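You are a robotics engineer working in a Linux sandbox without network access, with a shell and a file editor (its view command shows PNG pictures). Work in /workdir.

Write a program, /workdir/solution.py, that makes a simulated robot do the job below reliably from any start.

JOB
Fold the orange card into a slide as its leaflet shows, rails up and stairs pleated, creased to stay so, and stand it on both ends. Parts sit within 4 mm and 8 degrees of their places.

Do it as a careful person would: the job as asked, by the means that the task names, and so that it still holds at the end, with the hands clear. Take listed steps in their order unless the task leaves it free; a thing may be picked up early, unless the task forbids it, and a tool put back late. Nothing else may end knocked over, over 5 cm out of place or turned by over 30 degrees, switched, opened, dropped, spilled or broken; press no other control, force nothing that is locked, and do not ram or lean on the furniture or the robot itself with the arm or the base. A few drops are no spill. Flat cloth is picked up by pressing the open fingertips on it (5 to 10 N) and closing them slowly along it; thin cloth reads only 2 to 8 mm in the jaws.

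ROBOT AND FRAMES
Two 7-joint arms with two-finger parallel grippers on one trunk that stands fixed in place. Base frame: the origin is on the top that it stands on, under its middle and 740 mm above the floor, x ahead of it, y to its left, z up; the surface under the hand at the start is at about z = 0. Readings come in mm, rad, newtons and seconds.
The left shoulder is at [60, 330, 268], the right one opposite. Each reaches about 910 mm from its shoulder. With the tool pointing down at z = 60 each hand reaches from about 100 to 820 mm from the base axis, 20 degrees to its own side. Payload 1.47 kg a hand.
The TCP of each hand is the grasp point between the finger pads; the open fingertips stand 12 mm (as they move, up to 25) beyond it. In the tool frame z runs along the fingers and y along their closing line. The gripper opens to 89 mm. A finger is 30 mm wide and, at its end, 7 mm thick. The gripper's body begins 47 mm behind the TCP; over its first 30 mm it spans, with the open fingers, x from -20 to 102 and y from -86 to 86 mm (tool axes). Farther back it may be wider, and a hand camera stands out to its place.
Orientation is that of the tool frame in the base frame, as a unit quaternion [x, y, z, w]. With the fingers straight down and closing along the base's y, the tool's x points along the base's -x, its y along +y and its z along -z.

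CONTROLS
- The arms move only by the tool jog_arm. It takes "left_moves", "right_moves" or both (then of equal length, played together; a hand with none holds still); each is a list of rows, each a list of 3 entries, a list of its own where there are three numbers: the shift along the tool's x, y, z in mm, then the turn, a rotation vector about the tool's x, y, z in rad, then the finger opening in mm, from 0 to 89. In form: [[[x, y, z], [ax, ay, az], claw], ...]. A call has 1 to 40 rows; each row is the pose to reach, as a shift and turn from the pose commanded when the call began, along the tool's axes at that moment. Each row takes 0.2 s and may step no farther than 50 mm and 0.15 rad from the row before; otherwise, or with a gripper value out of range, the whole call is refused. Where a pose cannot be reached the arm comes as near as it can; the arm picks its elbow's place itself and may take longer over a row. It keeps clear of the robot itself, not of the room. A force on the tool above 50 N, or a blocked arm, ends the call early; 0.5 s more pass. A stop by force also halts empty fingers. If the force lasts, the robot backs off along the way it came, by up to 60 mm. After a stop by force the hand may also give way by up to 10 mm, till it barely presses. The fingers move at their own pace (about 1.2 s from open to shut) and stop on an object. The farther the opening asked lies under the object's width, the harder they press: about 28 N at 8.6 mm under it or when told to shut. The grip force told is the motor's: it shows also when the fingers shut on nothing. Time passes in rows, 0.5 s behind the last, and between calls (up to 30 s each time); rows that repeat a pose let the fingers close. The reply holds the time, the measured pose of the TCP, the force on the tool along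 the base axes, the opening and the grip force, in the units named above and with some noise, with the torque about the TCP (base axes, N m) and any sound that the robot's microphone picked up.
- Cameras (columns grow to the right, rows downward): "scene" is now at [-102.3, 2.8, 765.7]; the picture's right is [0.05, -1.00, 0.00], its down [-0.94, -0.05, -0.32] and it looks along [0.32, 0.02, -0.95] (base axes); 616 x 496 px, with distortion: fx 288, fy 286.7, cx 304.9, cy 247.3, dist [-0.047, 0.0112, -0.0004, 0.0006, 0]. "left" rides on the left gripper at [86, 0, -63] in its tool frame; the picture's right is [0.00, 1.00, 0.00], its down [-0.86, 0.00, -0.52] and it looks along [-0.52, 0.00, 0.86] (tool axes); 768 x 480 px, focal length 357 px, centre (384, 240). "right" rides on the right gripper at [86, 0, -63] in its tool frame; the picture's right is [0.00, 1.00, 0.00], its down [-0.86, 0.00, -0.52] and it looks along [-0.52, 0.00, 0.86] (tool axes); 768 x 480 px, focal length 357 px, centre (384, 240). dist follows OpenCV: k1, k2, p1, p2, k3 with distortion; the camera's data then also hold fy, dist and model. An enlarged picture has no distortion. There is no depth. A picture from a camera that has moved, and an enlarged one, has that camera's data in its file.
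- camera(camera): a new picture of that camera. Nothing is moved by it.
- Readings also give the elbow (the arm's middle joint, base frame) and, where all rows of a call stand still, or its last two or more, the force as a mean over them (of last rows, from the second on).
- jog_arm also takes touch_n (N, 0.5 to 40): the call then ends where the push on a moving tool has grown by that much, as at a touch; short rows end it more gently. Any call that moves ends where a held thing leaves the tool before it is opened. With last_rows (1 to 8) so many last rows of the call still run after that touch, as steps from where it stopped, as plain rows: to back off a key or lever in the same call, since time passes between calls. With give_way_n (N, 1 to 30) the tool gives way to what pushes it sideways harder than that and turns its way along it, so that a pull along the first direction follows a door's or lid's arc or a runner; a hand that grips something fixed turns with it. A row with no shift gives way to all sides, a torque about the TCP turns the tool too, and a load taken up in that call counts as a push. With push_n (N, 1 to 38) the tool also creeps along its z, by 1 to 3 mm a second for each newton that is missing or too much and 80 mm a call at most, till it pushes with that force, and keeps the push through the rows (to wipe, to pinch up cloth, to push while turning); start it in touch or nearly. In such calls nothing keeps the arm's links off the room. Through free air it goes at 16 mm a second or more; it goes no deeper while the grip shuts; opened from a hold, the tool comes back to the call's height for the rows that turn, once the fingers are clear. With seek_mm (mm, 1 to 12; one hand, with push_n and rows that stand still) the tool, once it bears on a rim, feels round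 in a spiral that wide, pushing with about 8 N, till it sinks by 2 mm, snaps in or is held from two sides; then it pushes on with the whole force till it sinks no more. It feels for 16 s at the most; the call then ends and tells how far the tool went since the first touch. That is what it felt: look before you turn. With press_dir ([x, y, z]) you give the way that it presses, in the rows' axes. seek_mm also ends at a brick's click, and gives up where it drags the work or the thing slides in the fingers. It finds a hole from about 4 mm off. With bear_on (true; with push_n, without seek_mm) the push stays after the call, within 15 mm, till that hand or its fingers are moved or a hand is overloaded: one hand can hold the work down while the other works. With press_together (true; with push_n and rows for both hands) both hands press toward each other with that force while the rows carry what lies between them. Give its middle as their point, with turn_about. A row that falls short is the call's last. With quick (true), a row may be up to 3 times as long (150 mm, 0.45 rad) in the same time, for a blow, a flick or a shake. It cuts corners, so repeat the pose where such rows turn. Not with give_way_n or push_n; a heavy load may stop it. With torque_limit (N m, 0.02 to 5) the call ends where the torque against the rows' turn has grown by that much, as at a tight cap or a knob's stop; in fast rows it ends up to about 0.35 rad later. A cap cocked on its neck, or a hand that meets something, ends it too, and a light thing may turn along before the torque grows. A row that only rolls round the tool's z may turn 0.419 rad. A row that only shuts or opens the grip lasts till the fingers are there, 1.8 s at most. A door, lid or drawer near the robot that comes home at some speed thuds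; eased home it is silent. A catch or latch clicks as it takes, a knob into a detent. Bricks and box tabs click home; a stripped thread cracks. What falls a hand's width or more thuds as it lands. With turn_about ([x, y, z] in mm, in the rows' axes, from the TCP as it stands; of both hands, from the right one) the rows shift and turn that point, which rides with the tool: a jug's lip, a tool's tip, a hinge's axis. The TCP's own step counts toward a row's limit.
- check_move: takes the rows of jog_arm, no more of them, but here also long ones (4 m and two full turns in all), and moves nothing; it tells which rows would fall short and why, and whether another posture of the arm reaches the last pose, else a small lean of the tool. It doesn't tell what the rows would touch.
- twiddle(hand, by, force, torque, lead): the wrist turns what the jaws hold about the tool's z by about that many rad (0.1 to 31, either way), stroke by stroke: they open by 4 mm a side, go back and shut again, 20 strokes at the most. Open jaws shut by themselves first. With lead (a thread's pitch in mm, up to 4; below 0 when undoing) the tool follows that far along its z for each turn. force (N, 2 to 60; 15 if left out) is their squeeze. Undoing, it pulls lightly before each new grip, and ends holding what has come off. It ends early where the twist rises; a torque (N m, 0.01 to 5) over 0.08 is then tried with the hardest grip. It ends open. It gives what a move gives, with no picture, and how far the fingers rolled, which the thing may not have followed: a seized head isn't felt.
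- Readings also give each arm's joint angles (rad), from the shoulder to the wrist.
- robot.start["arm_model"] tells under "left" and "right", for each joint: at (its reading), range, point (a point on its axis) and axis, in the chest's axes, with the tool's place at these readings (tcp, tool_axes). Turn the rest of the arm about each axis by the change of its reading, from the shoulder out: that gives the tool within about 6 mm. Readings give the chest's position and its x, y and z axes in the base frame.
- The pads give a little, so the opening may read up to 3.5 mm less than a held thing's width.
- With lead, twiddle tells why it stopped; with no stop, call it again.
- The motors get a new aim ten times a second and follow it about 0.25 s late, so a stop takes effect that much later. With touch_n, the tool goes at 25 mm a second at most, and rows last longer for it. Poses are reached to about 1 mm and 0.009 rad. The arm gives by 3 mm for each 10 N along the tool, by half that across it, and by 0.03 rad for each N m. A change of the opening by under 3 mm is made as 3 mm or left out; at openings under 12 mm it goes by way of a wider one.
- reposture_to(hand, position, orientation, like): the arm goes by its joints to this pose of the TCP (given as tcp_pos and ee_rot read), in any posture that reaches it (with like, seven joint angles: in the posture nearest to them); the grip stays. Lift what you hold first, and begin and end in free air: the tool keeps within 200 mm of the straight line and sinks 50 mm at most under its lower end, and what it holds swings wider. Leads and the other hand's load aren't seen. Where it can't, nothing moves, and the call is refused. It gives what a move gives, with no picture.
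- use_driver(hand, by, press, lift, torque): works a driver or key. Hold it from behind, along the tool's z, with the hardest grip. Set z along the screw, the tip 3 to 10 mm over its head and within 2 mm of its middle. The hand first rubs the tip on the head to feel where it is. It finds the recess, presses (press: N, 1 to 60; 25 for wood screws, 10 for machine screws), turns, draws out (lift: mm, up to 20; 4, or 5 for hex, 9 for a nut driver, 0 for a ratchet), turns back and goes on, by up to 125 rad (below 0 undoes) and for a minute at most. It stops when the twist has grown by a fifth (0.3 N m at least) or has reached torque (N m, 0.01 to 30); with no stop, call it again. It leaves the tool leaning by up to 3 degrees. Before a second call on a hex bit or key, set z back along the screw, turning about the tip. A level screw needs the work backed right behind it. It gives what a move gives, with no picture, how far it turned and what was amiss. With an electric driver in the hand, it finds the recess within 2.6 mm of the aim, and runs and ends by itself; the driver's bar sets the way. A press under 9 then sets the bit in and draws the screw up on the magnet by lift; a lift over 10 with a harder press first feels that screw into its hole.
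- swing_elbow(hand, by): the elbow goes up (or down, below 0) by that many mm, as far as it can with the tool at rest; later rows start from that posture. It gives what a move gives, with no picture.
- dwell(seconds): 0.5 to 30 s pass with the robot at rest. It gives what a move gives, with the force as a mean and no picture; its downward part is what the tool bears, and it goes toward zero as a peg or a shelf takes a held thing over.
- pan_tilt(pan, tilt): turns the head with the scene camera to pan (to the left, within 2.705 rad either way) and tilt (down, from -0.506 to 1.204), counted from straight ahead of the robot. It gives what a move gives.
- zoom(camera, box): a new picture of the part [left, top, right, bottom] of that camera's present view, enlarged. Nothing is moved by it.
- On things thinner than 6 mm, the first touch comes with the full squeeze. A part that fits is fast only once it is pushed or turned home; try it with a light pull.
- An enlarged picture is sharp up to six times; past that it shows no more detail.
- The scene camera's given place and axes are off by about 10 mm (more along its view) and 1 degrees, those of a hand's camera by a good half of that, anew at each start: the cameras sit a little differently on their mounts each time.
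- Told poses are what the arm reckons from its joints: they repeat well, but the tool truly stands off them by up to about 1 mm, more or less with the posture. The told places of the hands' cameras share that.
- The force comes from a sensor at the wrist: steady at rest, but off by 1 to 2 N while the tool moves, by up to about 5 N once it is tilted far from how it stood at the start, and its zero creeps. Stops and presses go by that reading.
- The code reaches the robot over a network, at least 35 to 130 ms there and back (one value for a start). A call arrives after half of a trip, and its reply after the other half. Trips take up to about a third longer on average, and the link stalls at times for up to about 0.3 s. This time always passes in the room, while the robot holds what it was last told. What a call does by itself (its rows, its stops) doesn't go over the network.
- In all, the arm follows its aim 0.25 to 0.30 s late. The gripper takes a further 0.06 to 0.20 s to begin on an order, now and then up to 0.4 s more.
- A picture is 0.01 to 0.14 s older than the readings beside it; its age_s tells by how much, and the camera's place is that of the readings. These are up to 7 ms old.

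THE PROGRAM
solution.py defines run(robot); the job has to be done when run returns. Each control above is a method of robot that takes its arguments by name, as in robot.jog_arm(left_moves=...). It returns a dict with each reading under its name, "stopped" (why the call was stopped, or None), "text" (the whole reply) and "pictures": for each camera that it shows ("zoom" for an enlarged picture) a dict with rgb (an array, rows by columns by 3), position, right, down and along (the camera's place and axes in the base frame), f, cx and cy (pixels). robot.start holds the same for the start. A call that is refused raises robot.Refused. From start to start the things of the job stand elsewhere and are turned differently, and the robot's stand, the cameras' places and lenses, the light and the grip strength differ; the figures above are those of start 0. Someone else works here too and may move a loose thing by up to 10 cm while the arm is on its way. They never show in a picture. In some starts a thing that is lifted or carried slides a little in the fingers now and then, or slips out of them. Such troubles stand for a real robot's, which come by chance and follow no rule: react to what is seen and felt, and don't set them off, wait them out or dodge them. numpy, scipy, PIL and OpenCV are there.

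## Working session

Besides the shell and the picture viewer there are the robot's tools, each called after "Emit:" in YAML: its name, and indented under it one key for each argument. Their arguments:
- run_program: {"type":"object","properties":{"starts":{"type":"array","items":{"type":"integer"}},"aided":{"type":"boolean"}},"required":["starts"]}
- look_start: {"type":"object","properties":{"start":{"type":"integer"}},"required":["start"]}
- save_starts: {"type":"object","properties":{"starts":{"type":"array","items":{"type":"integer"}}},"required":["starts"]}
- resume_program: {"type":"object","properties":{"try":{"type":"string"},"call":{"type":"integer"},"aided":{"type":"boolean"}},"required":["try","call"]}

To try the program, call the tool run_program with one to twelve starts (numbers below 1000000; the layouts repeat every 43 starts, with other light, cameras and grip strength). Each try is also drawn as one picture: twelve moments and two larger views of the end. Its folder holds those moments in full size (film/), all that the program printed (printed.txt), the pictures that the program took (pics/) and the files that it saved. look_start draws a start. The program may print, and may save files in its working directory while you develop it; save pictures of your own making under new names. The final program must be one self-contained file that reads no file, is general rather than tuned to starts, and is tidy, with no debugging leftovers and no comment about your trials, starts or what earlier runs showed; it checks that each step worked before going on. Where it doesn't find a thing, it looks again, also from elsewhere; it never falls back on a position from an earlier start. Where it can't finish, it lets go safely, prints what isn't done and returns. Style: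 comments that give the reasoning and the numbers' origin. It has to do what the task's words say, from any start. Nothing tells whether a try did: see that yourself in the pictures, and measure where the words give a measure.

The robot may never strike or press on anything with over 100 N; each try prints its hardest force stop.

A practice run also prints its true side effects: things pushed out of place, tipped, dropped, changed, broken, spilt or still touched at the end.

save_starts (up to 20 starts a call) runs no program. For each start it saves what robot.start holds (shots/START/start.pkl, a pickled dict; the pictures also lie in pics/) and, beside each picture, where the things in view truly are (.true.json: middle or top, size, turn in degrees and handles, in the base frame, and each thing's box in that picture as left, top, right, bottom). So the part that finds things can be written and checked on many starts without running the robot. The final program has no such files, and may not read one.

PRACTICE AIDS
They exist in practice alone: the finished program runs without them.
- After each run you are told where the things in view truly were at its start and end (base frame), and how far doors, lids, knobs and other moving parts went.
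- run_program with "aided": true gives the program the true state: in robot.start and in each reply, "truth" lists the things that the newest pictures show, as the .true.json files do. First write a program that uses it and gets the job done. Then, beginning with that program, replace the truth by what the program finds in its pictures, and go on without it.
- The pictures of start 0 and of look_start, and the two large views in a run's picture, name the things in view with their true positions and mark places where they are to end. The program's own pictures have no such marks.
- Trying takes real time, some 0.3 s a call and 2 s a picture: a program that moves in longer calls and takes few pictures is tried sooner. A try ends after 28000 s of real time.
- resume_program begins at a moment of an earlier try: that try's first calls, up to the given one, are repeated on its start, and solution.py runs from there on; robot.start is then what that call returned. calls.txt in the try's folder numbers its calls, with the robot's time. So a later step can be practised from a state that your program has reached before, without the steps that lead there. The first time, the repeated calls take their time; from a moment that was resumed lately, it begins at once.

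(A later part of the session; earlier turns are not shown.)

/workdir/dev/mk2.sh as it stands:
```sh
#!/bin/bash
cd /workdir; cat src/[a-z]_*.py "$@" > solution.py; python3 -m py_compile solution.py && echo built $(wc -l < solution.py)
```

View /workdir/runs/090_start179/film.png

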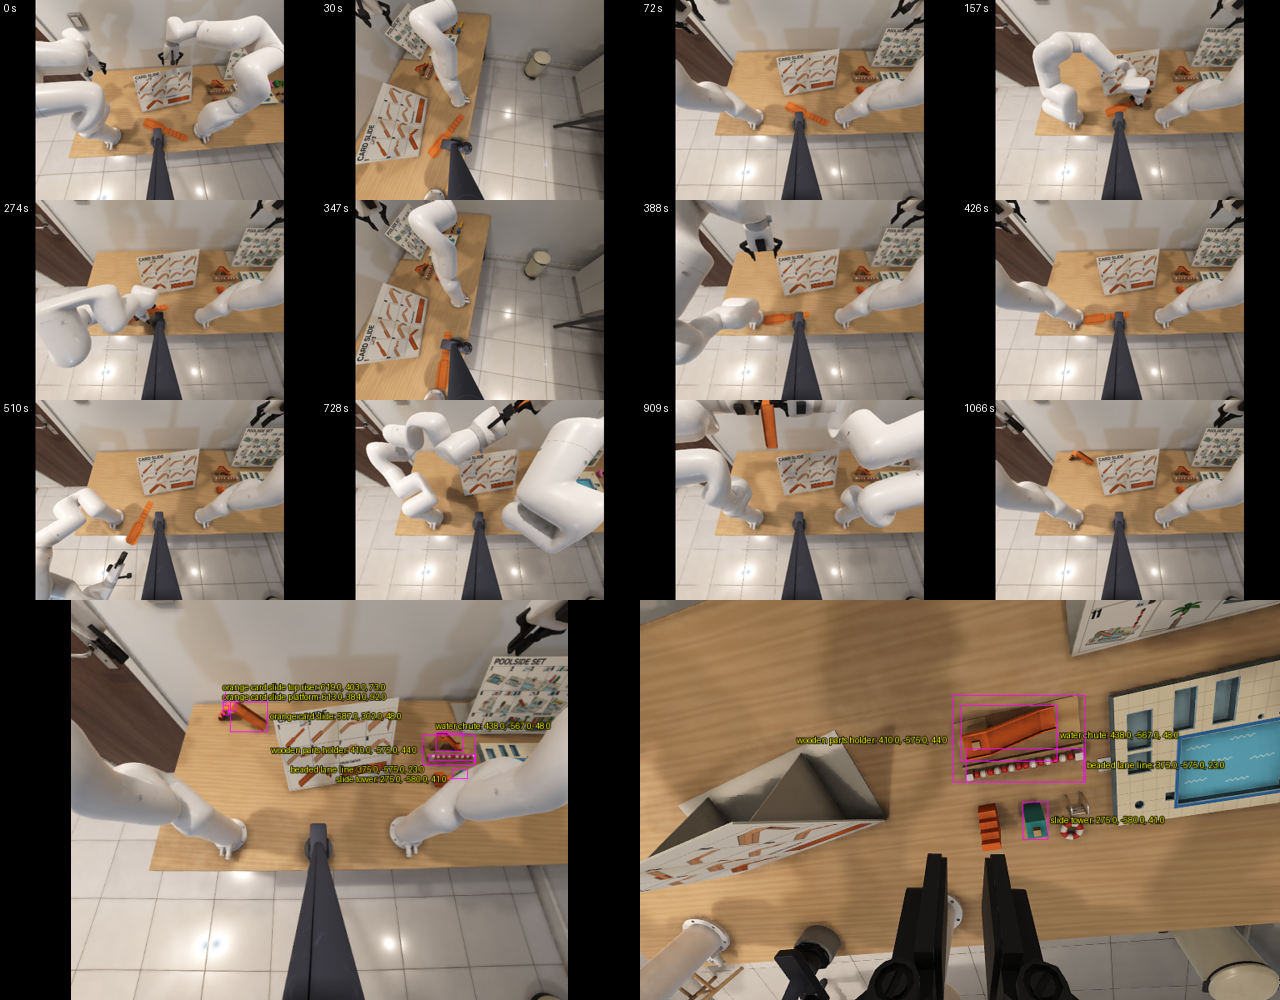

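```bash
cd /workdir; cat src/g_plan.py src/h_fetch.py
```

```text
# ------------------------------------------------------------------------------- planning on the table

STRADDLE = 171.         # here the 30 mm fingers, astride the strip, touch the rails' ends
LANDING = 176.          # they come down 5 mm short of them
BALANCE = 149.          # the flat card's centre of area
GYRATION = 85.          # and the mean distance of its area from there
BITE = 22.              # how deep the chute's foot is pinched
JAWS = 20.              # the opening for that
OVERHANG = 22.          # how far the finger under it is to clear the table's edge
FLAT_RIM = rim_points(28.)[1]
FLAT_RIM = FLAT_RIM[(abs(FLAT_RIM[:, 1]) > HALF + 1) | (FLAT_RIM[:, 0] < 1)
                    | (FLAT_RIM[:, 0] > CUTS[1]) & (abs(FLAT_RIM[:, 1]) > HALF - 1) | (FLAT_RIM[:, 0] > CUTS[-1] - 1)]


def openings(x):
    """The openings astride the card, 82 mm wide at the rails and 48 mm behind them: to come down, and to steer it
    without squeezing it."""
    return (89., 84.) if x < CUTS[1] else (58., 50.)


def astride(x, facing, height=0., landing=False):
    """The tool in the flat card's frame, fingers on both sides of the card, their tips so high over the table."""
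    return shift(x) @ fingers_at(Z * (height - THICK / 2), -Z, facing * X, openings(x)[not landing])


def leading(tools, leads):
    """The tools turned through the play of the 30 mm fingers with 2 mm to spare, anticlockwise for a lead of 1."""
    return tools @ turn(-Z, leads * 2 / 30)


def foot_pinch(facing, depth=BITE):
    """The tool in the card's frame, pinching the chute's foot by its faces."""
    return fingers_at(X * depth, X, facing * Y)


def pinch_way(frame, facing):
    return [frame @ foot_pinch(facing, -60), frame @ foot_pinch(facing), shift(z=50) @ frame @ foot_pinch(facing)]


def overhang(room, frames):
    """By how much the finger under the chute's foot would clear the table's edge."""
    return room.beyond_edge(apply(frames, np.array([[BITE, 16, 0], [BITE, -16, 0]]))).min(-1)


def hand_room(room, tools, gap):
    """How clear the gripper is, in each of the poses, of things and of the table."""
    balls = hand_balls(gap)
    centres = apply(tools, balls[:, :3])
    return np.minimum((room.to_things(centres) - balls[:, 3]).min(-1),
                      (room.to_table(centres) - balls[:, 3])[..., FINGER_BALLS:].min(-1))


def choose_pinch(rig, frame, margin=MARGIN / 2):
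    """The hand and the side for its camera with which the chute's foot is best pinched where it is, if any."""
    options = []
    for hand, facing in itertools.product(rig.hands, (1, -1)):
        way = pinch_way(frame, facing)
        if hand_room(rig.room, way[1], JAWS) > margin:
            options += [(worth, hand, facing) for worth, _ in rig.postures(hand, way, JAWS)[:1]]
    return max(options, key=lambda option: option[0], default=None)


class Stroke:
    """One go of a hand: its mode, the card's frames, how the fingers lead the card in each, and a posture to begin in."""

    def __init__(self, mode, frames, leads, posture):
        self.mode, self.frames, self.leads, self.posture = mode, frames, leads, posture
        self.hand, self.facing, self.place = mode
        self.first = LANDING if self.place == STRADDLE else self.place

    def landing(self, height, frame=None):
        return (self.frames[0] if frame is None else frame) @ astride(self.first, self.facing, height, landing=True)

    def seats(self):
        return leading(astride(self.place, self.facing), self.leads)

    def way(self):
        tools = self.frames @ self.seats()
        return [self.landing(ABOVE), self.landing(0), *tools, shift(z=ABOVE) @ tools[-1]]


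ABOVE = 100.                            # a stroke begins and ends so high over the card
PLACES = (50., 90., 130., STRADDLE, 210., 245., 275.)       # where the fingers may be astride
STEP, SPIN = 12., np.radians(4)         # the moves of the search, and the size of its cells
RELAY = 400.                            # a further stroke weighs as much as so many mm of way
LIFTED = -1
REVERSAL = 60.                          # and so does a change of the fingers' lead, which is inexact
STATE = np.dtype([('frame', float, (4, 4)), ('mode', int), ('q', float, 7), ('lead', int), ('cost', float), ('parent', int)])


class Search:
    """A best-first search for strokes that bring the chute's foot out over the open edge; the first is in none of the
    barred modes.

    Fingers astride the card can move it sideways and turn it, and at the rails' ends push it chute first; they cannot
    pull it. Between mast, arm and leaflet only few postures get through, so a state holds the arm's posture besides
    the card's frame and the mode (hand, side of the camera, place). Between strokes the mode is LIFTED."""

    def __init__(self, rig, frame, barred=()):
        self.rig, self.room, self.seen = rig, rig.room, set()
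        self.modes = list(itertools.product(rig.hands, (1, -1), PLACES))
        self.barred = np.array([mode in barred for mode in self.modes])
        self.signs, self.places, self.gaps = np.transpose([(hand.sign, x, openings(x)[0]) for hand, _, x in self.modes])
        self.seats = np.array([astride(place, facing) for _, facing, place in self.modes])
        # The card may start out closer to something than it is to come later.
        self.least = np.clip(self.room.to_things(apply(frame, FLAT_RIM)).min() - 1, 1, MARGIN / 2)
        self.start = np.array([(frame, LIFTED, np.zeros(7), 0, 0, -1)], STATE)

    def tools(self, states):
        return states['frame'] @ leading(self.seats[states['mode']], states['lead'])

    def keys(self, states):
        """A number for each state's cell. Cells between strokes are three times as coarse, and ignore the posture."""
        frames, down = states['frame'], (states['mode'] != LIFTED)[:, None]
        spot = np.c_[(frames @ shift(STRADDLE))[:, :2, 3] / STEP, heading(frames) / SPIN] / np.where(down, 1, 3)
        cells = np.c_[spot, states['mode'], down * states['q'][:, :5:2] / 1.5, overhang(self.room, frames) > OVERHANG]
        return np.floor(cells).astype(int) @ np.cumprod([1, 256, 256, 128, 32, 8, 8, 8])

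    def unseen(self, states):
        """The cheapest state of each cell that the search has not been in."""
        states = states[np.argsort(states['cost'])]
        keys, first = np.unique(self.keys(states), return_index=True)
        return states[first[[key not in self.seen for key in keys.tolist()]]]

    def follow(self, states, heights, rounds=3):
        """Takes the arms through the heights over each state, and gives the least room that they have on the way."""
        clear = np.full(len(states), np.inf)
        for hand, gap, height in itertools.product(self.rig.hands, set(self.gaps), heights):
            own = ((self.signs == hand.sign) & (self.gaps == gap))[states['mode']] & (clear > MARGIN)
            tools = shift(z=height) @ self.tools(states[own])
            q, miss = hand.arm.solve(tools, states['q'][own], rounds)
            follows = (miss < 1) & (abs(q - states['q'][own]).max(-1) < (.4 if rounds == 3 else 7))
            room = np.minimum(self.rig.clearance(hand, q, gap, working=True), MARGIN + 100 * hand.arm.room(q).min(-1) - 3)
            clear[own], states['q'][own] = np.minimum(clear[own], follows * room), q
        return clear

    def possible(self, states):
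        """Those states in which card and gripper have room and the table is under the fingers and the card's middle."""
        frames, tools = states['frame'], self.tools(states)
        inland = -np.maximum(self.room.beyond_edge(tools[:, :3, 3]), self.room.beyond_edge((frames @ shift(STRADDLE))[:, :3, 3]))
        good = (self.room.to_things(apply(frames, FLAT_RIM)).min(-1) > self.least) & (inland > 45)
        for gap in set(self.gaps):
            own = good & (self.gaps == gap)[states['mode']]
            good[own] = hand_room(self.room, tools[own], gap) > MARGIN
        return states[good]

    def priced(self, states, clear, length):
        """Those states that the arm can take. Their way counts for more where less than 35 mm are free."""
        card = self.room.to_things(apply(states['frame'], FLAT_RIM)).min(-1)
        states['cost'] += length * ((np.maximum(35 - np.array([clear, card]), 0) / 10) ** 2).sum(0)
        return states[clear > MARGIN]

    def landings(self, states, seeds=24):
        states = np.repeat(states, len(self.modes))
        states['mode'] = np.arange(len(states)) % len(self.modes)
        # The light last steps give way between the fingers and steer worst.
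        states['cost'] += RELAY * (1 + (self.places[states['mode']] > CUTS[4]))
        states = np.repeat(self.possible(states[(states['parent'] > 0) | ~self.barred[states['mode']]]), seeds)
        states['q'] = self.rig.hands[0].arm.seeds(len(states), self.rig.random)
        states = states[self.follow(states, [ABOVE], 20) > MARGIN]
        return self.priced(states, self.follow(states, np.linspace(ABOVE, 0, 4)), 4 * STEP)

    def moves(self, states):
        steps = np.array(list(itertools.product((0, -1), (0, 1, -1), (0, 1, -1)))[1:])
        states, steps = np.repeat(states, len(steps)), np.tile(steps, (len(states), 1))
        place = self.places[states['mode']]
        states['frame'] = states['frame'] @ shift(place) @ on_table(*(steps * (STEP, STEP, SPIN)).T) @ shift(-place)
        # The card lags in the fingers if they have to give it a torque against the table's friction (per unit of that).
        ahead, aside, spin = (steps * (STEP, STEP, SPIN)).T
        aside = aside + spin * (BALANCE - place)
        torque = (GYRATION ** 2 * spin + (BALANCE - place) * aside) / np.linalg.norm([ahead, aside, GYRATION * spin], axis=0)
        # The rails' ends, 65 mm apart, take a small torque without any lag.
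        lead = np.where(abs(torque) > 30, np.sign(torque), states['lead'] * (ahead == 0))
        states['cost'] += STEP * (np.linalg.norm(steps, axis=1) + (torque / GYRATION) ** 2)
        states['cost'] += REVERSAL * abs(lead - states['lead']) * abs(states['lead'])
        states['lead'] = lead
        states = self.possible(self.unseen(states[(steps[:, 0] == 0) | (place == STRADDLE)]))
        return self.priced(states, self.follow(states, [0]), STEP)

    def lifts(self, states):
        lifted = states.copy()
        lifted['mode'], lifted['lead'] = LIFTED, 0
        new = [key not in self.seen for key in self.keys(lifted).tolist()]
        return lifted[new][self.follow(states[new], np.linspace(0, ABOVE, 4)[1:]) > MARGIN]

    def strokes(self):
        """The strokes of the cheapest plan; none if there is no plan."""
        waiting, passed = self.start, []
        while len(waiting):
            missing = np.maximum(OVERHANG - overhang(self.room, waiting['frame']), 0)
            # Overrating what is still to go makes the search much shorter, and its plans little longer.
            bound = waiting['cost'] + 3 * missing + RELAY * ((waiting['mode'] == LIFTED) & (missing > 0))
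            due = bound < bound.min() + 5 * STEP
            now, waiting, missing = waiting[due], waiting[~due], missing[due]
            passed.append(now.copy())
            now['parent'], lifted = sum(map(len, passed)) - len(now) + np.arange(len(now)), now['mode'] == LIFTED
            for state in now[lifted & (missing == 0)]:
                if choose_pinch(self.rig, state['frame'], 2 * MARGIN):
                    return self.traced(np.concatenate(passed), state['parent'])
            new = self.unseen(np.concatenate([self.landings(now[lifted]), self.moves(now[~lifted]), self.lifts(now[~lifted])]))
            self.seen.update(self.keys(new).tolist())
            waiting = np.concatenate([waiting, new])
        return []

    def traced(self, states, last):
        chain = [last]
        while states['parent'][chain[-1]] >= 0:
            chain.append(states['parent'][chain[-1]])
        parts = [states[list(part)] for _, part in itertools.groupby(chain[::-1], lambda k: states['mode'][k])]
        return [Stroke(self.modes[part['mode'][0]], part['frame'], part['lead'], part['q'][0]) for part in parts[1::2]]


# ------------------------------------------------------------------------------------ fetching the card

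FOUND = .7              # a fit holds if so much of the card's visible outline is where it should be
SURE = .88              # and with so much, no panel of the stairs can be amiss


def lying(mm):
    """How far off a card on the table may be, if its middle is known to so many mm."""
    return np.array([mm, mm, .3, .002, .002, mm / 200])


def shifted(a, b):
    """The farthest that an end of the card lies apart in two frames."""
    ends = np.outer([0, CUTS[-1]], X)
    return np.linalg.norm(apply(a, ends) - apply(b, ends), axis=-1).max()


def look_around(rig):
    views = []
    for pan in (1.4, -1.4, 0.):
        rig.note(rig.robot.pan_tilt(pan=pan, tilt=1.2))
        views.append(rig.view('scene'))
    return views


def overlook(rig, hand, middle):
    """Views of a place on the table from three sides, with a hand's camera."""
    inland = np.arctan2(*-rig.room.outward[1::-1])
    views = {}
    for angle, far in itertools.product(hand.sign * np.array([.2, 1, -.6, 1.8, -1.4, 2.6, -2.2]), (230, 130)):
        if len(views) < 3 and angle not in views:
            with suppress(NoWay):
                rig.reach(hand, [on_table(*middle, inland + angle) @ fingers_at(X * far + Z * (HOVER + 20), -Z, X, 89)], 89)
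                views[angle] = rig.view(hand.side)
    rig.park(hand)
    if not views:
        raise NoWay(f'the {hand.side} hand does not get over the table')
    # Each camera has its own colour cast.
    rig.cameras[hand.side].wood = commonest([view.from_above()[rig.room.bare] for view in views.values()], .1, 1.1)
    return list(views.values())


def lookouts(rig):
    """Yields sets of views in which to search: the head's, then each hand's of its half of the table."""
    for hand in rig.hands:
        rig.park(hand)
    yield look_around(rig)
    for hand in rig.hands:
        yield overlook(rig, hand, (150, hand.sign * 150))


def locate(rig, rests=(Card(shift(-CUTS[-1] / 2, 0, THICK / 2)),), sway=lying(12), bend=0.):
    """Searches the whole table for the card in each of the ways in which it may rest. Gives the views that show it."""
    for views in lookouts(rig):
        fits = [Card(NOWHERE)]
        for view, rest in itertools.product(views, rests):
            # A card that has fallen is about where the bare table has turned orange.
            sizes = patch_sizes(view.wood_and_orange()[1] & rig.room.bare)
            guess, score = rest.sought(view, GRID[sizes == sizes.max()].mean(0))
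            if score > .4:
                fits.append(guess.fitted(views, sway, bend, reach=20))
        card = max(fits, key=lambda rival: rival.merit)
        if card.match > FOUND:
            rig.card = card.learn()
            return views
    raise Trouble('the card is not to be seen on the table')


def still_there(rig, camera, mm):
    """Looks whether the card lies within so many mm of where it is believed to, and refines its place."""
    card = rig.card.fitted([rig.view(camera)], lying(mm / 2), reach=mm)
    if card.match < FOUND or shifted(card.frame, rig.card.frame) > 2 * mm:
        return False
    rig.card = card
    return True


def sight_fingertips(hand, views):
    """Far views leave a hand camera's shift and tilt confused by some mm. The open fingers' tips settle that: they are
    the top of the two patches that are black in all views."""
    view, camera = views[0], views[0].camera
    brightest = np.max([view.rgb for view in views], (0, 3))
    labels, _ = ndimage.label(brightest < .4 * np.median(brightest))
    seen = []
    for half in np.array_split(labels[-5], 2):
        rows, columns = np.nonzero(labels == np.bincount(half[half > 0], minlength=1).argmax())
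        seen += [columns[rows < rows.min() + 4].mean(), rows.min()]
    tips = apply(view.hands[hand], np.array([[13.4, y, tip(hand.opening)] for y in (-50, 50)]))
    offsets = camera.offset + np.vstack([np.zeros(6), 1e-3 * np.eye(6)])
    shown, *nudged = view.pixels(apply(inv(view.told @ twist(offsets)), tips)).reshape(7, 4)
    rates = (nudged - shown).T * 1e3
    if abs(seen - shown).max() < 30:
        gain = camera.cover @ rates.T @ np.linalg.inv(rates @ camera.cover @ rates.T + 2 ** 2 * np.eye(4))
        camera.offset, camera.cover = camera.offset + gain @ (seen - shown), camera.cover - gain @ rates @ camera.cover


def study(rig, hand):
    """Looks at the card from three sides with a hand's camera, which tells the card's place apart from the camera's
    error, and gives the views. The head watches that nobody moves the card meanwhile; if so, there are none."""
    first = rig.view('scene')
    views = overlook(rig, hand, (rig.card.frame @ shift(STRADDLE))[:2, 3])
    last = rig.view('scene')
    before, after = (rig.card.fitted([view], lying(5)) for view in (first, last))
    card = rig.card.fitted([first, *views, last], lying(8), reach=20)
    if min(card.match, after.match) < FOUND or shifted(before.frame, after.frame) > 3:
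        return []
    rig.card = card.learn()
    sight_fingertips(hand, views)
    return views


def survey(rig):
    """Maps the table and finds the card: first roughly, so as to move the arms out of the head's view, then again, and
    last with the hands' cameras. They see what the arms hide from the head, and how far the leaflet leans back."""
    views = []
    if not rig.room:
        for hand in rig.hands:
            if hand.at[2, 3] < HOVER:
                rig.go(hand, at_height(hand.aim, HOVER + 20))
        views = look_around(rig)
        rig.room = Room(views)
    for _ in range(3):
        later = locate(rig)
        # Pictures that show the card somewhere else would put an orange thing on the map.
        views = (views if views and rig.card.fitted(views, lying(1)).match > FOUND else []) + later
        rig.room = Room(views, rig.card.shadow())
        close = list(itertools.takewhile(len, (study(rig, hand) for hand in rig.hands)))
        if len(close) == 2:
            rig.room = Room(views + close[0] + close[1], rig.card.shadow())
            return
        views = []
    raise Trouble('the card does not lie still')


def land(rig, stroke):
    """Comes down astride the card till the fingers feel the table. Tells whether the card was still there."""
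    hand = stroke.hand
    # Someone may move the card while the arm is on its way, so the last look is from just above it.
    for height in (ABOVE, 25):
        rig.go(hand, stroke.landing(height, rig.card.frame))
        if not still_there(rig, hand.side, 10):
            return False
    rig.go(hand, stroke.landing(5, rig.card.frame), mm=8)
    if not rig.play(hand, route([hand.aim, stroke.landing(-4, rig.card.frame)], mm=1), touch_n=2):
        raise NoWay('the fingers did not get down to the table')
    return True


def shove(rig, stroke):
    """Takes the card through the stroke. Tells whether it is in sight afterwards."""
    hand, (wide, snug) = stroke.hand, openings(stroke.place)
    rig.park(rig.other(hand))
    rig.reach(hand, stroke.way(), wide, stroke.posture)
    try:
        if not land(rig, stroke):
            return False
        frame, seats = rig.card.frame, stroke.seats()
        # The fingers must stay within the card's thickness of the table, so they slide on it with a light push.
        level = shift(z=hand.at[2, 3] - stroke.landing(0, frame)[2, 3] + .5)
        rig.play(hand, [level @ frame @ astride(stroke.first, stroke.facing)] * 3, snug)
        way = [hand.aim, level @ frame @ seats[0], *(level @ stroke.frames @ seats)[1:]]
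        rig.play(hand, route(way, mm=6, rad=.03), push_n=3)
        rig.settle()
        rig.card = Card(at_height(hand.aim @ inv(seats[-1]), THICK / 2))
        rig.play(hand, [shift(z=1) @ hand.aim] * 2, wide)
    finally:
        rig.go(hand, at_height(hand.aim, stroke.landing(ABOVE)[2, 3]))
    return still_there(rig, hand.side, 20)


def take(rig, hand, facing):
    """Pinches the chute's foot where it juts over the edge, and lifts the card."""
    rig.park(rig.other(hand))
    rig.reach(hand, pinch_way(rig.card.frame, facing), JAWS)
    if not still_there(rig, 'scene', 6) or overhang(rig.room, rig.card.frame) < OVERHANG / 3:
        return False
    before, pinch, lifted = pinch_way(rig.card.frame, facing)
    rig.go(hand, before)
    stopped = rig.play(hand, route([before, pinch], mm=5), touch_n=4)
    if not stopped and rig.pinch(hand):
        rig.card = Card(inv(foot_pinch(facing)), holder=hand)
        rig.go(hand, lifted, mm=10)
        return True
    rig.grip(hand, JAWS)
    rig.go(hand, before, mm=10)
    return False


def fetch(rig):
    """Shoves the card to the table's open edge and takes it there."""
    survey(rig)
    barred = []
    for _ in range(10):
        frame, seen = rig.card.frame, True
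        with suppress(NoWay):       # the searches draw other postures each time
            if pinch := overhang(rig.room, frame) > OVERHANG / 2 and choose_pinch(rig, frame):
                if take(rig, *pinch[1:]):
                    return
                seen = False
            elif strokes := Search(rig, frame, barred).strokes():
                barred.append(strokes[0].mode)
                seen = shove(rig, strokes[0])
            else:
                break
        if not seen:
            locate(rig)
        if shifted(frame, rig.card.frame) > STEP:
            barred = []
    raise Trouble('the card does not get to the edge')
```

```bash
cd /workdir; cat src/j_stand.py src/k_job.py; head -5 runs/090_start179/calls.txt | cut -c1-200; cat dev/b.sh; cat dev/r1.py; cat dev/r6.py
```

```text
# --------------------------------------------------------------------------------------- standing it up

CLEAR = 32.                                             # the opening with which the fingers draw off the platform
BEARING = 29.           # fingers that reach so far under the platform still bear it level once they open
FEET = [0, 6], np.outer([0, CUTS[-1]], X)[:, None]      # the two ends: their panels and their places on the flat card


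def feet_of(panels):
    return apply(panels[FEET[0]], FEET[1])[:, 0]


def settled(folds, fresh=None):
    """The folds once the slide bears its own weight. The top riser then gives 3.2 degrees from where it hung when it
    was freshly pleated, and by its lever the middle riser 0.43 times as much. What has opened already stays open."""
    platform = max(PLATFORM_STANDS - folds[0], 0)
    riser = max((folds if fresh is None else fresh)[1] + 3.2 - folds[1], 0)
    return folds + [platform, riser, 0, .43 * riser, 0, 0, 0, 0]


def standing(folds):
    """The platform's frame when the slide stands along x with the middle between its ends at the origin."""
    feet = feet_of(panel_frames(folds, PLATFORM))
    span = feet[1] - feet[0]
    return turn(Y, np.arctan2(span[2], span[0])) @ shift(*-feet.mean(0))


def on_its_side(card, up):
    """The anchor's frame when the card lies about the origin with that side (1 for +y, -1 for -y) up."""
    return shift(z=HALF + THICK / 2) @ turn(X, up * np.pi / 2) @ shift(*-card_balls(card.folds, card.anchor)[:, :3].mean(0))


def setting_way(tool):
    back = tool @ shift(z=-70)
    return [shift(z=120) @ tool, tool, back, shift(z=120) @ back]


def setting_postures(rig, hand, rest, grip):
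    """Postures from which the hand can put the card down well inside the table and away from everything, as
    (worth, posture), best first. rest is the anchor's frame about the origin, and grip the tool's in that."""
    card, room = rig.card, rig.room
    spots = rig.random.uniform([-500, -700, -np.pi], [700, 700, np.pi], (20000, 3))
    frames = on_table(*spots.T) @ rest
    tools = frames @ grip
    outline = apply(frames, card_balls(card.folds, card.anchor)[:, :3])
    # The wrist lies 270 mm behind the TCP, and works well from 250 to 680 mm off the shoulder.
    wrist = (tools @ shift(z=-270))[:, :3, 3]
    far = np.linalg.norm(wrist - hand.arm.points[1], axis=-1)
    space = np.min([room.to_things(outline).min(-1), -room.beyond_edge(outline).max(-1) - 40, room.to_things(wrist) - 40,
                    hand_room(room, tools, CLEAR) + 30, far - 250, 680 - far], 0)
    good = np.flatnonzero(space > 2 * MARGIN)
    if not len(good):
        return []
    good = np.resize(good, 2400)
    ways = np.array(setting_way(tools[good]))
    q, miss = hand.arm.solve(ways[0], hand.arm.seeds(len(good), rig.random), 30)
    q, good, ways = q[miss < .5], good[miss < .5], ways[:, miss < .5]
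    worth = rig.worth(hand, q, route(ways, 40), CLEAR) + np.minimum(space[good], 80) / 2 - 2 * abs(q - hand.q).sum(-1)
    return [(worth[i], q[i]) for i in np.argsort(-worth)[:12] if worth[i] > -np.inf]


def standing_postures(rig, hand):
    return setting_postures(rig, hand, standing(settled(rig.card.folds)), side_pinch(PLATFORM_MIDDLE, hand.sign, BEARING))


def pass_to_setter(rig, stairs):
    """Leaves the slide with the hand that can better stand it, pinched in the middle of the platform: a carried card
    creeps in the fingers by about 1 mm a metre, and they must not get on to a crease."""
    holder, folder = (best_worth(standing_postures(rig, hand)) for hand in (stairs.holder, stairs.folder))
    if holder > folder + 10:
        stairs.hand_over(PLATFORM_MIDDLE)
    stairs.hand_over(PLATFORM_MIDDLE, BEARING)
    rig.park(stairs.folder)


def lower(rig, hand, tool, folds):
    """Lowers the slide to about that pose, till its stairs are seen to have given to those folds.

    A crease that opens does not close again. Each mm too low opens the top riser by 0.8 degrees, and each mm that the
    slide drops from the fingers by 0.3. The stairs' foot tells the height far better than the table does."""
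    def foot(folds):
        return feet_of(tool @ hanging.frame @ panel_frames(folds, PLATFORM))[1, 2]

    hanging = rig.card
    # The arm moves in steps of about 1 mm, so it stops a step early. Half a mm cannot be told from the pictures' noise.
    enough = max(foot(folds) - 1.1, foot(hanging.folds) + .5)
    for z in np.arange(2, -4.1, -.75):
        rig.go(hand, shift(z=z) @ tool, mm=1.5)
        seen = hanging.fitted([rig.view(hand.side)], np.zeros(6), np.array([10, 6, 0, 2.6, 0, 0, 0, 0]), reach=6)
        if foot(seen.folds) > enough:
            return


def release(rig):
    """Opens the holding fingers, gently at first, and draws them off the card."""
    card, hand = rig.card, rig.card.holder
    rig.card = Card(hand.at @ card.frame, card.folds, card.anchor)
    rig.grip(hand, 6)
    rig.grip(hand, CLEAR)
    rig.go(hand, hand.aim @ shift(z=-70), mm=6)


def stand(rig, exacting):
    """Carries the slide level, as tilting opens its creases, and stands it on the table. If exacting, a slide whose
    folds have opened on the way all the same is not put down."""
    def look():
        return inspect(rig, [rig.view(hand.side)], 2., 2. * ACROSS, [0, 1]).learn()

    hand = rig.card.holder
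    fresh = look().folds
    rig.travel(hand, [q for _, q in standing_postures(rig, hand)], level=True)
    above = hand.aim
    spot = above @ rig.card.frame @ inv(standing(settled(fresh)))
    spot = on_table(*spot[:2, 3], heading(spot))
    for height in (20, 8):
        card = look()
        if exacting and (card.folds[:2] > settled(fresh)[:2] + (3, 0)).any():
            rig.go(hand, above, mm=15)
            raise Trouble('the folds have opened on the way')
        folds = settled(card.folds, fresh)
        tool = spot @ standing(folds) @ inv(card.frame)
        rig.go(hand, shift(z=height) @ tool, mm=15)
    lower(rig, hand, tool, folds)
    rig.card.folds = folds
    release(rig)
    card = rig.card.fitted([rig.view(hand.side)], [3, 3, 3, .03, .03, .03], 4. * ACROSS, reach=15)
    rig.go(hand, shift(z=120) @ hand.aim)
    rig.park(hand)
    panels = card.panels()
    if card.match < FOUND or abs(feet_of(panels)[:, 2]).max() > 6 or abs(panels[PLATFORM][2, 1]) > .1:
        raise Trouble('the slide does not stand on both ends')
    rig.card = card


# ---------------------------------------------------------------------------------------- the whole job

def pick_up(rig):
    """Finds the fallen slide, on either side, on its ends or upside down on its rails, and takes it by its platform.

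    Each hand takes the side of the card that it works on. Close to the table it has to come in at a slant."""
    def way(hand, slant):
        grip = turn(Z, slant, (PLATFORM_MIDDLE, hand.sign * (HALF - DEEP / 2), 0)) @ side_pinch(PLATFORM_MIDDLE, hand.sign)
        return setting_way(rig.card.panels()[PLATFORM] @ grip)[::-1]

    def worth(choice):
        return best_worth(rig.postures(choice[0], way(*choice), JAWS, 120)) - 40 * abs(choice[1])

    card = rig.card = Card(NOWHERE, rig.card.folds, PLATFORM)
    upside_down = shift(-CUTS[1] * 3 / 4, 0, RAIL) @ turn(X, np.pi) @ panel_frames(card.folds)[PLATFORM]
    rests = on_its_side(card, 1), on_its_side(card, -1), standing(card.folds), upside_down
    sway, bend = [5, 5, 5, .03, .03, .03], 2. * ACROSS
    locate(rig, [Card(rest, card.folds, PLATFORM) for rest in rests], sway, bend)
    # At a slant of 0.5 rad the fingers just fit between the platform's creases.
    hand, slant = max(itertools.product(rig.hands, (0, .5, -.5)), key=worth)
    rig.reach(hand, way(hand, slant), JAWS)
    views = []
    for step in (0, 1):
        rig.go(hand, way(hand, slant)[step])
        views.append(rig.view(hand.side))
        card = rig.card.fitted(views, sway, bend, reach=15)
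        if card.match < FOUND:
            raise Trouble('the fallen card is not where it was seen')
        rig.card = card
    _, before, pinch, lifted = way(hand, slant)
    rig.take_hold(hand, before, pinch, JAWS)
    rig.card = Card(inv(pinch) @ card.frame, card.folds, PLATFORM, hand)
    rig.go(hand, lifted, mm=15)


def carry_on(rig, exacting):
    """Takes the job from wherever it stands to its end."""
    if not rig.card.holder:
        (pick_up if len(bent(rig.card)) else fetch)(rig)
    if rig.card.anchor == CHUTE:
        chute = Chute(rig)
        chute.raise_rails()
        chute.bend_platform()
    stairs = Stairs(rig)
    stairs.pleat_all()
    stairs.mend_platform()
    pass_to_setter(rig, stairs)
    stand(rig, exacting)


def back_off(rig):
    """After a trouble, notes whether the card is still held, and draws the free fingers away from it."""
    rig.settle()
    card = rig.card
    balls = moved(card.panels()[card.anchor], card_balls(card.folds, card.anchor))
    if card.holder and not rig.holds(card.holder):
        rig.card = Card(NOWHERE, card.folds)
    for hand in rig.hands:
        if hand is not rig.card.holder:
            rig.grip(hand, max(hand.gap, JAWS))
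            fingers = moved(hand.at, hand_balls(hand.gap)[:FINGER_BALLS])
            if hand is not card.holder and ball_gaps(fingers[:, :3], fingers[:, 3], balls[:, :3], balls[:, 3]) < 2 * MARGIN:
                rig.go(hand, hand.aim @ shift(z=-70), mm=10)


def lay_down(rig):
    """Lays the held card on its side on a free spot. A hand that holds the chute's foot lies level, and stays 40 mm up."""
    card, hand = rig.card, rig.card.holder
    grip = inv(card.frame)
    up = np.sign(grip[1, 0] - grip[1, 2])           # the camera or the wrist is to be on top
    rest = shift(z=2 if card.anchor == PLATFORM else 40) @ on_its_side(card, up)
    rig.park(rig.other(hand))
    rig.travel(hand, [q for _, q in setting_postures(rig, hand, rest, grip)])
    rig.go(hand, shift(z=-120) @ hand.aim, mm=15)
    release(rig)
    rig.go(hand, shift(z=120) @ hand.aim)


def run(robot):
    rig, trouble = Rig(robot), None
    for attempt in range(6):
        try:
            if trouble:
                back_off(rig)
            carry_on(rig, exacting=attempt < 3)
            print('The slide stands on both ends.')
            break
        except (Trouble, robot.Refused) as new:
            print(f'Trouble: {(trouble := new)}.')
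    else:
        with suppress(Trouble, robot.Refused):
            back_off(rig)
            if rig.card.holder:
                lay_down(rig)
            for hand in rig.hands if rig.room else []:
                rig.park(hand)
        print('Not done: the slide does not stand' + (', and a hand still holds the card.' if rig.card.holder else '.'))
    for name, fold, drawn in zip(FOLD_NAMES, abs(rig.card.folds), abs(LEAFLET)):
        if abs(fold - drawn) > 8:
            print(f'The {name} is folded by {fold:.0f} degrees where the leaflet shows {drawn:.0f}.')
1 1.7 s jog_arm
2 3.4 s jog_arm
3 5.5 s pan_tilt
4 5.6 s camera
5 8.7 s pan_tilt
#!/bin/bash
# dev/b.sh run_dir [from-word] : very compact log
dev/brief.sh $1 | awk -v w="${2:-.}" '$0~w{n=1} n' | sed 's/, None//g; s/np.int64//g; s/np.float64//g' | awk '/^fit.*true/{sub(/ [^ ]+ [^ ]+\] true/,"] true"); sub(/, [^ ]+ [^ ]+\]$/,"]")} {if($0~/^fit/){c++; if(c>9){last=$0; next}} else {if(last!="")print "...",last; last=""; c=0}; print}' | cut -c1-150
_run=run
_Rig=Rig.__init__
def _Rig2(self,robot): _Rig(self,_Count(robot)); _T['rig']=self
Rig.__init__=_Rig2
@_guard
def run(robot):
    _T['ck']=1; _run(robot); print('END',_T['last']['time_s'],_T['rig'].card.folds)

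@_guard
def run(robot):
    stairs=_restore(robot,_CK)[0]; rig=stairs.rig; _T['rig']=rig
    _trace(rig,stairs.holder.side,3)
    for f in _FOLDS: stairs.pleat(f)
    print('END',rig.card.folds)
_CK='085_start133/ck313.pkl'
_FOLDS=[5]
```

```bash
cd /workdir
cat dev/dbg.py; dev/mk2.sh dev/dbg.py dev/r1.py
```

```text
# ---- development wrappers
import builtins as _b
def print(*a,**k):
    with open('log.txt','a') as f: _b.print(*a,file=f)
    if str(a[0]).startswith(('Trouble','Not done')): _b.print(*a)
import time as _time, pickle as _pickle
np.set_printoptions(precision=1, suppress=True, linewidth=200)
_NAMES=['platform','top riser','upper tread','middle riser','lower tread','bottom riser','far rail','near rail']
_T={'n':0,'last':None,'truth':{}}
_note=Rig.note
def _note2(self,reply):
    _T['last']=reply
    t=reply.get('truth')
    for th in ((t['things'] if isinstance(t,dict) else t) or []): _T['truth'][th['name'].replace('orange card slide ','')]=th
    r=_note(self,reply)
    if r and 'as much as was asked' not in r: print('   stopped:',r[:160])
    tx=reply.get('text') or ''
    if 'short' in tx or 'reach' in tx: print('   text:',' '.join(l for l in tx.splitlines() if 'short' in l or 'reach' in l)[:300])
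    return r
Rig.note=_note2
_view=Rig.view
def _view2(self,name):
    cam=self.robot.camera
    def spy(**k):
        r=cam(**k); t=r.get('truth')
        for th in ((t['things'] if isinstance(t,dict) else t) or []): _T['truth'][th['name'].replace('orange card slide ','')]=th
        return r
    class R:
        def __getattr__(s,a): return spy if a=='camera' else getattr(real,a)
    real=self.robot; self.robot=R()
    try: return _view(self,name)
    finally: self.robot=real
Rig.view=_view2
def _overlay(view,card):
    im=view.rgb.astype(np.uint8).copy()
    P=inv(view.frame)@view.hands.get(card.holder,np.eye(4))@card.frame@panel_frames(card.folds,card.anchor)
    panel,place,normal=outline_points(view,P)
    if len(panel):
        for p in view.pixels(apply(P[panel],place[:,None])[:,0]): cv2.circle(im,tuple(np.int32(np.round(p)).tolist()),1,(0,255,0),-1)
    return im
_fitted=Card.fitted
def _fitted2(self,views,*a,**k):
    sd=lambda h: getattr(h,'side',None)
    with open('fits.pkl','ab') as f: _pickle.dump(dict(n=_T['n']+1,card=(self.frame,self.folds,self.anchor,sd(self.holder)),a=a,k=k,truth=dict(_T['truth']),views=[dict(told=v.told,balls=v.balls,hands={sd(h):p for h,p in v.hands.items()},cam=(id(v.camera),v.camera.offset,v.camera.cover,v.camera.wood)) for v in views]),f)
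    c=_fitted(self,views,*a,**k); _T['n']+=1; t=_T['truth']; err=''
    P=views[-1].hands.get(c.holder,np.eye(4))@c.frame@panel_frames(c.folds,c.anchor)
    if 'orange card slide' in t: err='chute err %s'%(apply(P[0],np.array([[80.,0,0]]))[0]-t['orange card slide']['centre'])
    if 'bottom riser' in t: err+=' end err %s'%(apply(P[6],np.array([[330.,0,0]]))[0]-t['bottom riser']['centre'])
    step=inv(self.frame)@c.frame
    print(' fit%d t%.0f n%d match %.2f moved %s %s %s'%(_T['n'],_T['last']['time_s'],len(views),c.match,step[:3,3],np.degrees(rotvec(step)),err))
    if abs(c.folds).max()>10: print('     folds',c.folds,'true',[t.get(n,{}).get('now') for n in _NAMES] if t else '')
    keep=[(cam,cam.offset) for cam,_,_ in getattr(c,'mounts',[])]
    for cam,off,_ in getattr(c,'mounts',[]): cam.offset=off
    cv2.imwrite('fit%02d.jpg'%_T['n'],_overlay(views[-1],c)[...,::-1])
    for cam,off in keep: cam.offset=off
    return c
Card.fitted=_fitted2
class _Count:
    def __init__(s,robot,n=0): s.real=robot; _T['calls']=n
    def __getattr__(s,a):
        f=getattr(s.real,a)
        if a in ('start','Refused'): return f
        def g(*x,**k):
            try: r=f(*x,**k)
            except s.real.Refused as e: print("   refused",a,str(e)[:150]); raise
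            _T["calls"]+=1; return r
        return g
class _P(_pickle.Pickler):
    def persistent_id(s,o):
        if isinstance(o,type) and globals().get(o.__name__) is o and o.__module__==Rig.__module__: return ('c',o.__name__)
        if isinstance(o,_Count): return ('r',)
        if isinstance(o,np.ndarray) and o.nbytes>1e6:
            import os; f=os.path.abspath('big%x_%d.npy'%(id(o),o.size))
            if not os.path.exists(f): np.save(f,o.astype(np.float16) if o.dtype==np.float32 else o)
            return ('b',f)
def _restore(robot,path):
    n=int(path.split('ck')[-1][:-4]); r=_Count(robot,n)
    class U(_pickle.Unpickler):
        def persistent_load(s,p):
            if p[0]=='b': x=np.load(p[1]); return x.astype(np.float32) if x.dtype==np.float16 else x
            return globals()[p[1]] if p[0]=='c' else r
    _T['last']=robot.start
    return U(open('/workdir/runs/'+path,'rb')).load()
def _log(f,name):
    def g(*a,**k):
        if _T.get('ck') and 'plan' not in name: _P(open('ck%d.pkl'%_T['calls'],'wb')).dump(a)
        t=_time.process_time(); print('>',name,[getattr(x,'side',x) for x in a[1:] if not isinstance(x,(np.ndarray,list,Stroke))],'t%.0f'%_T['last']['time_s'],'call',_T.get('calls')); r=f(*a,**k)
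        return r
    return g
for _n in ['study','locate','shove','take','stand','survey','pick_up','back_off','lay_down']:
    if _n in globals(): globals()[_n]=_log(globals()[_n],_n)
for _c,_ms in ((Chute,['__init__','start_rail','crease_rail','bend_platform']),(Stairs,['__init__','pleat','hand_over','mend_platform'])):
    for _m in _ms: setattr(_c,_m,_log(getattr(_c,_m),_m))

def _guard(f):
    def g(robot):
        import traceback
        try: f(robot)
        except Exception as e:
            print(''.join(l for l in traceback.format_exc().splitlines(True) if '~~' not in l and '^^' not in l and 'r=f(*a' not in l and ', in g' not in l)[-900:]); _b.print('FAILED',repr(e)[:200])
    return g
def _trace(rig,cam,every=4,pics=False):
    """splits follow() into pieces and prints the true folds"""
    def follow(hand,poses):
        for i in range(0,len(poses),every):
            p=poses[i:i+every]; rig.play(hand,p+p[-1:]); r=rig.robot.camera(camera=cam); t={th['name'].replace('orange card slide ','') :th for th in (r['truth']['things'] if isinstance(r['truth'],dict) else r['truth'])}
            print('   ',i+len(p),[t.get(n,{}).get('now') for n in _NAMES],'gaps',[h.opening for h in rig.hands],'off %.1f %.3f'%apart(hand.at,hand.aim))
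    rig.follow=follow

def _peek(rig,cam):
    """prints the true folds at each hold"""
    old=rig.wait
    def wait(s):
        old(s)
        if s>2:
            r=rig.robot.camera(camera=cam() if callable(cam) else cam); t={th['name'].replace('orange card slide ','') :th for th in (r['truth']['things'] if isinstance(r['truth'],dict) else r['truth'])}
            print('    held',[t.get(n,{}).get('now') for n in _NAMES],'gaps',[h.opening for h in rig.hands],'F',[h.force for h in rig.hands])
    return wait

_strokes=Search.strokes
def _strokes2(self):
    t=_time.process_time(); r=_strokes(self)
    print('  plan cpu %.0f'%(_time.process_time()-t))
    for k in r:
        a,b=k.frames[0],k.frames[-1]
        print('   stroke',k.hand.side,k.facing,round(k.place),'n',len(k.frames),'from',a[:2,3],'%.0f'%np.degrees(heading(a)),'to',b[:2,3],'%.0f'%np.degrees(heading(b)),'over %.0f'%overhang(self.room,b))
    return r
Search.strokes=_strokes2
built 2033
```

Emit:
run_program:
  starts: [179,183]
  aided: true

```text
start 179: the program ran to its end; ended at 851 s after 394 calls; force stops 0; side effects: none; picture: runs/091_start179/film.png
truly, at the start (base frame, mm): orange card slide middle [124.0, 27.0, 1.0], turned -117.0 degrees; slide leaflet middle [366.0, -76.0, 133.0], turned -80.0 degrees
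truly, at the end (base frame, mm): orange card slide middle [238.0, 469.0, 48.0], turned -98.0 degrees; water chute middle [438.0, -567.0, 48.0], turned -90.0 degrees; beaded lane line middle [375.0, -575.0, 23.0], turned -90.0 degrees; wooden parts holder middle [410.0, -575.0, 44.0], turned -90.0 degrees; orange card slide far rail middle [262.0, 470.0, 56.0], turned to 87.3 degrees (shut 92.0, open 0.0); slide tower middle [275.0, -580.0, 41.0], turned -90.0 degrees; orange card slide platform middle [226.0, 384.0, 92.0], turned to -47.8 degrees (shut -42.0, open 0.0)
truly, parts that move: orange card slide far rail turns from 92 (shut) to 0 (open) degrees: 0 at the start, 0 to 146.5 on the way, 87.3 at the end; orange card slide near rail turns from 92 (shut) to 0 (open) degrees: 0 at the start, 0 to 149 on the way, 88.8 at the end; orange card slide platform turns from -42 (shut) to 0 (open) degrees: -0 at the start, -86.3 to 0.8 on the way, -47.8 at the end; orange card slide top riser turns from -94 (shut) to 0 (open) degrees: -0 at the start, -139.7 to -0 on the way, -82.7 at the end; orange card slide upper tread turns from 94 (shut) to 0 (open) degrees: -0 at the start, -4.2 to 152.2 on the way, 87.8 at the end; orange card slide middle riser turns from -94 (shut) to 0 (open) degrees: -0 at the start, -140 to 0.8 on the way, -83.2 at the end; orange card slide lower tread turns from 94 (shut) to 0 (open) degrees: -0 at the start, -0.2 to 148.5 on the way, 87.5 at the end; orange card slide bottom riser turns from -94 (shut) to 0 (open) degrees: -0 at the start, -140 to 0.9 on the way, -83.4 at the end

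start 183: the program ran to its end; ended at 739 s after 352 calls; force stops 0; side effects: none; picture: runs/091_start183/film.png
truly, at the start (base frame, mm): orange card slide middle [133.0, -7.0, 1.0], turned -70.0 degrees; slide leaflet middle [360.0, -171.0, 133.0], turned -80.0 degrees; orange card slide bottom riser middle [218.0, -243.0, 1.0], turned to -0.0 degrees (shut -94.0, open 0.0); orange card slide far rail middle [164.0, 3.0, 1.0], turned to 0.0 degrees (shut 92.0, open 0.0); orange card slide lower tread middle [209.0, -216.0, 1.0], turned to -0.0 degrees (shut 94.0, open 0.0); orange card slide middle riser middle [199.0, -190.0, 1.0], turned to -0.0 degrees (shut -94.0, open 0.0); orange card slide upper tread middle [189.0, -164.0, 1.0], turned to -0.0 degrees (shut 94.0, open 0.0); orange card slide top riser middle [180.0, -137.0, 1.0], turned to -0.0 degrees (shut -94.0, open 0.0); orange card slide platform middle [168.0, -103.0, 1.0], turned to -0.0 degrees (shut -42.0, open 0.0); orange card slide near rail middle [103.0, -19.0, 1.0], turned to 0.0 degrees (shut 92.0, open 0.0)
truly, at the end (base frame, mm): orange card slide middle [280.0, 265.0, 48.0], turned -72.0 degrees; water chute middle [438.0, -667.0, 48.0], turned -90.0 degrees; beaded lane line middle [375.0, -675.0, 23.0], turned -90.0 degrees; wooden parts holder middle [410.0, -675.0, 44.0], turned -90.0 degrees
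truly, parts that move: orange card slide bottom riser turns from -94 (shut) to 0 (open) degrees: -0 at the start, -140 to 0.8 on the way, -83.4 at the end; orange card slide far rail turns from 92 (shut) to 0 (open) degrees: 0 at the start, 0 to 146.1 on the way, 87 at the end; orange card slide lower tread turns from 94 (shut) to 0 (open) degrees: -0 at the start, -0.2 to 149.3 on the way, 88.2 at the end; orange card slide middle riser turns from -94 (shut) to 0 (open) degrees: -0 at the start, -140 to 0.9 on the way, -83.1 at the end; orange card slide upper tread turns from 94 (shut) to 0 (open) degrees: -0 at the start, -3.5 to 153.3 on the way, 88 at the end; orange card slide top riser turns from -94 (shut) to 0 (open) degrees: -0 at the start, -140 to -0 on the way, -82.8 at the end; orange card slide platform turns from -42 (shut) to 0 (open) degrees: -0 at the start, -86.1 to -0 on the way, -47.3 at the end; orange card slide near rail turns from 92 (shut) to 0 (open) degrees: 0 at the start, 0 to 147.8 on the way, 88.1 at the end
```

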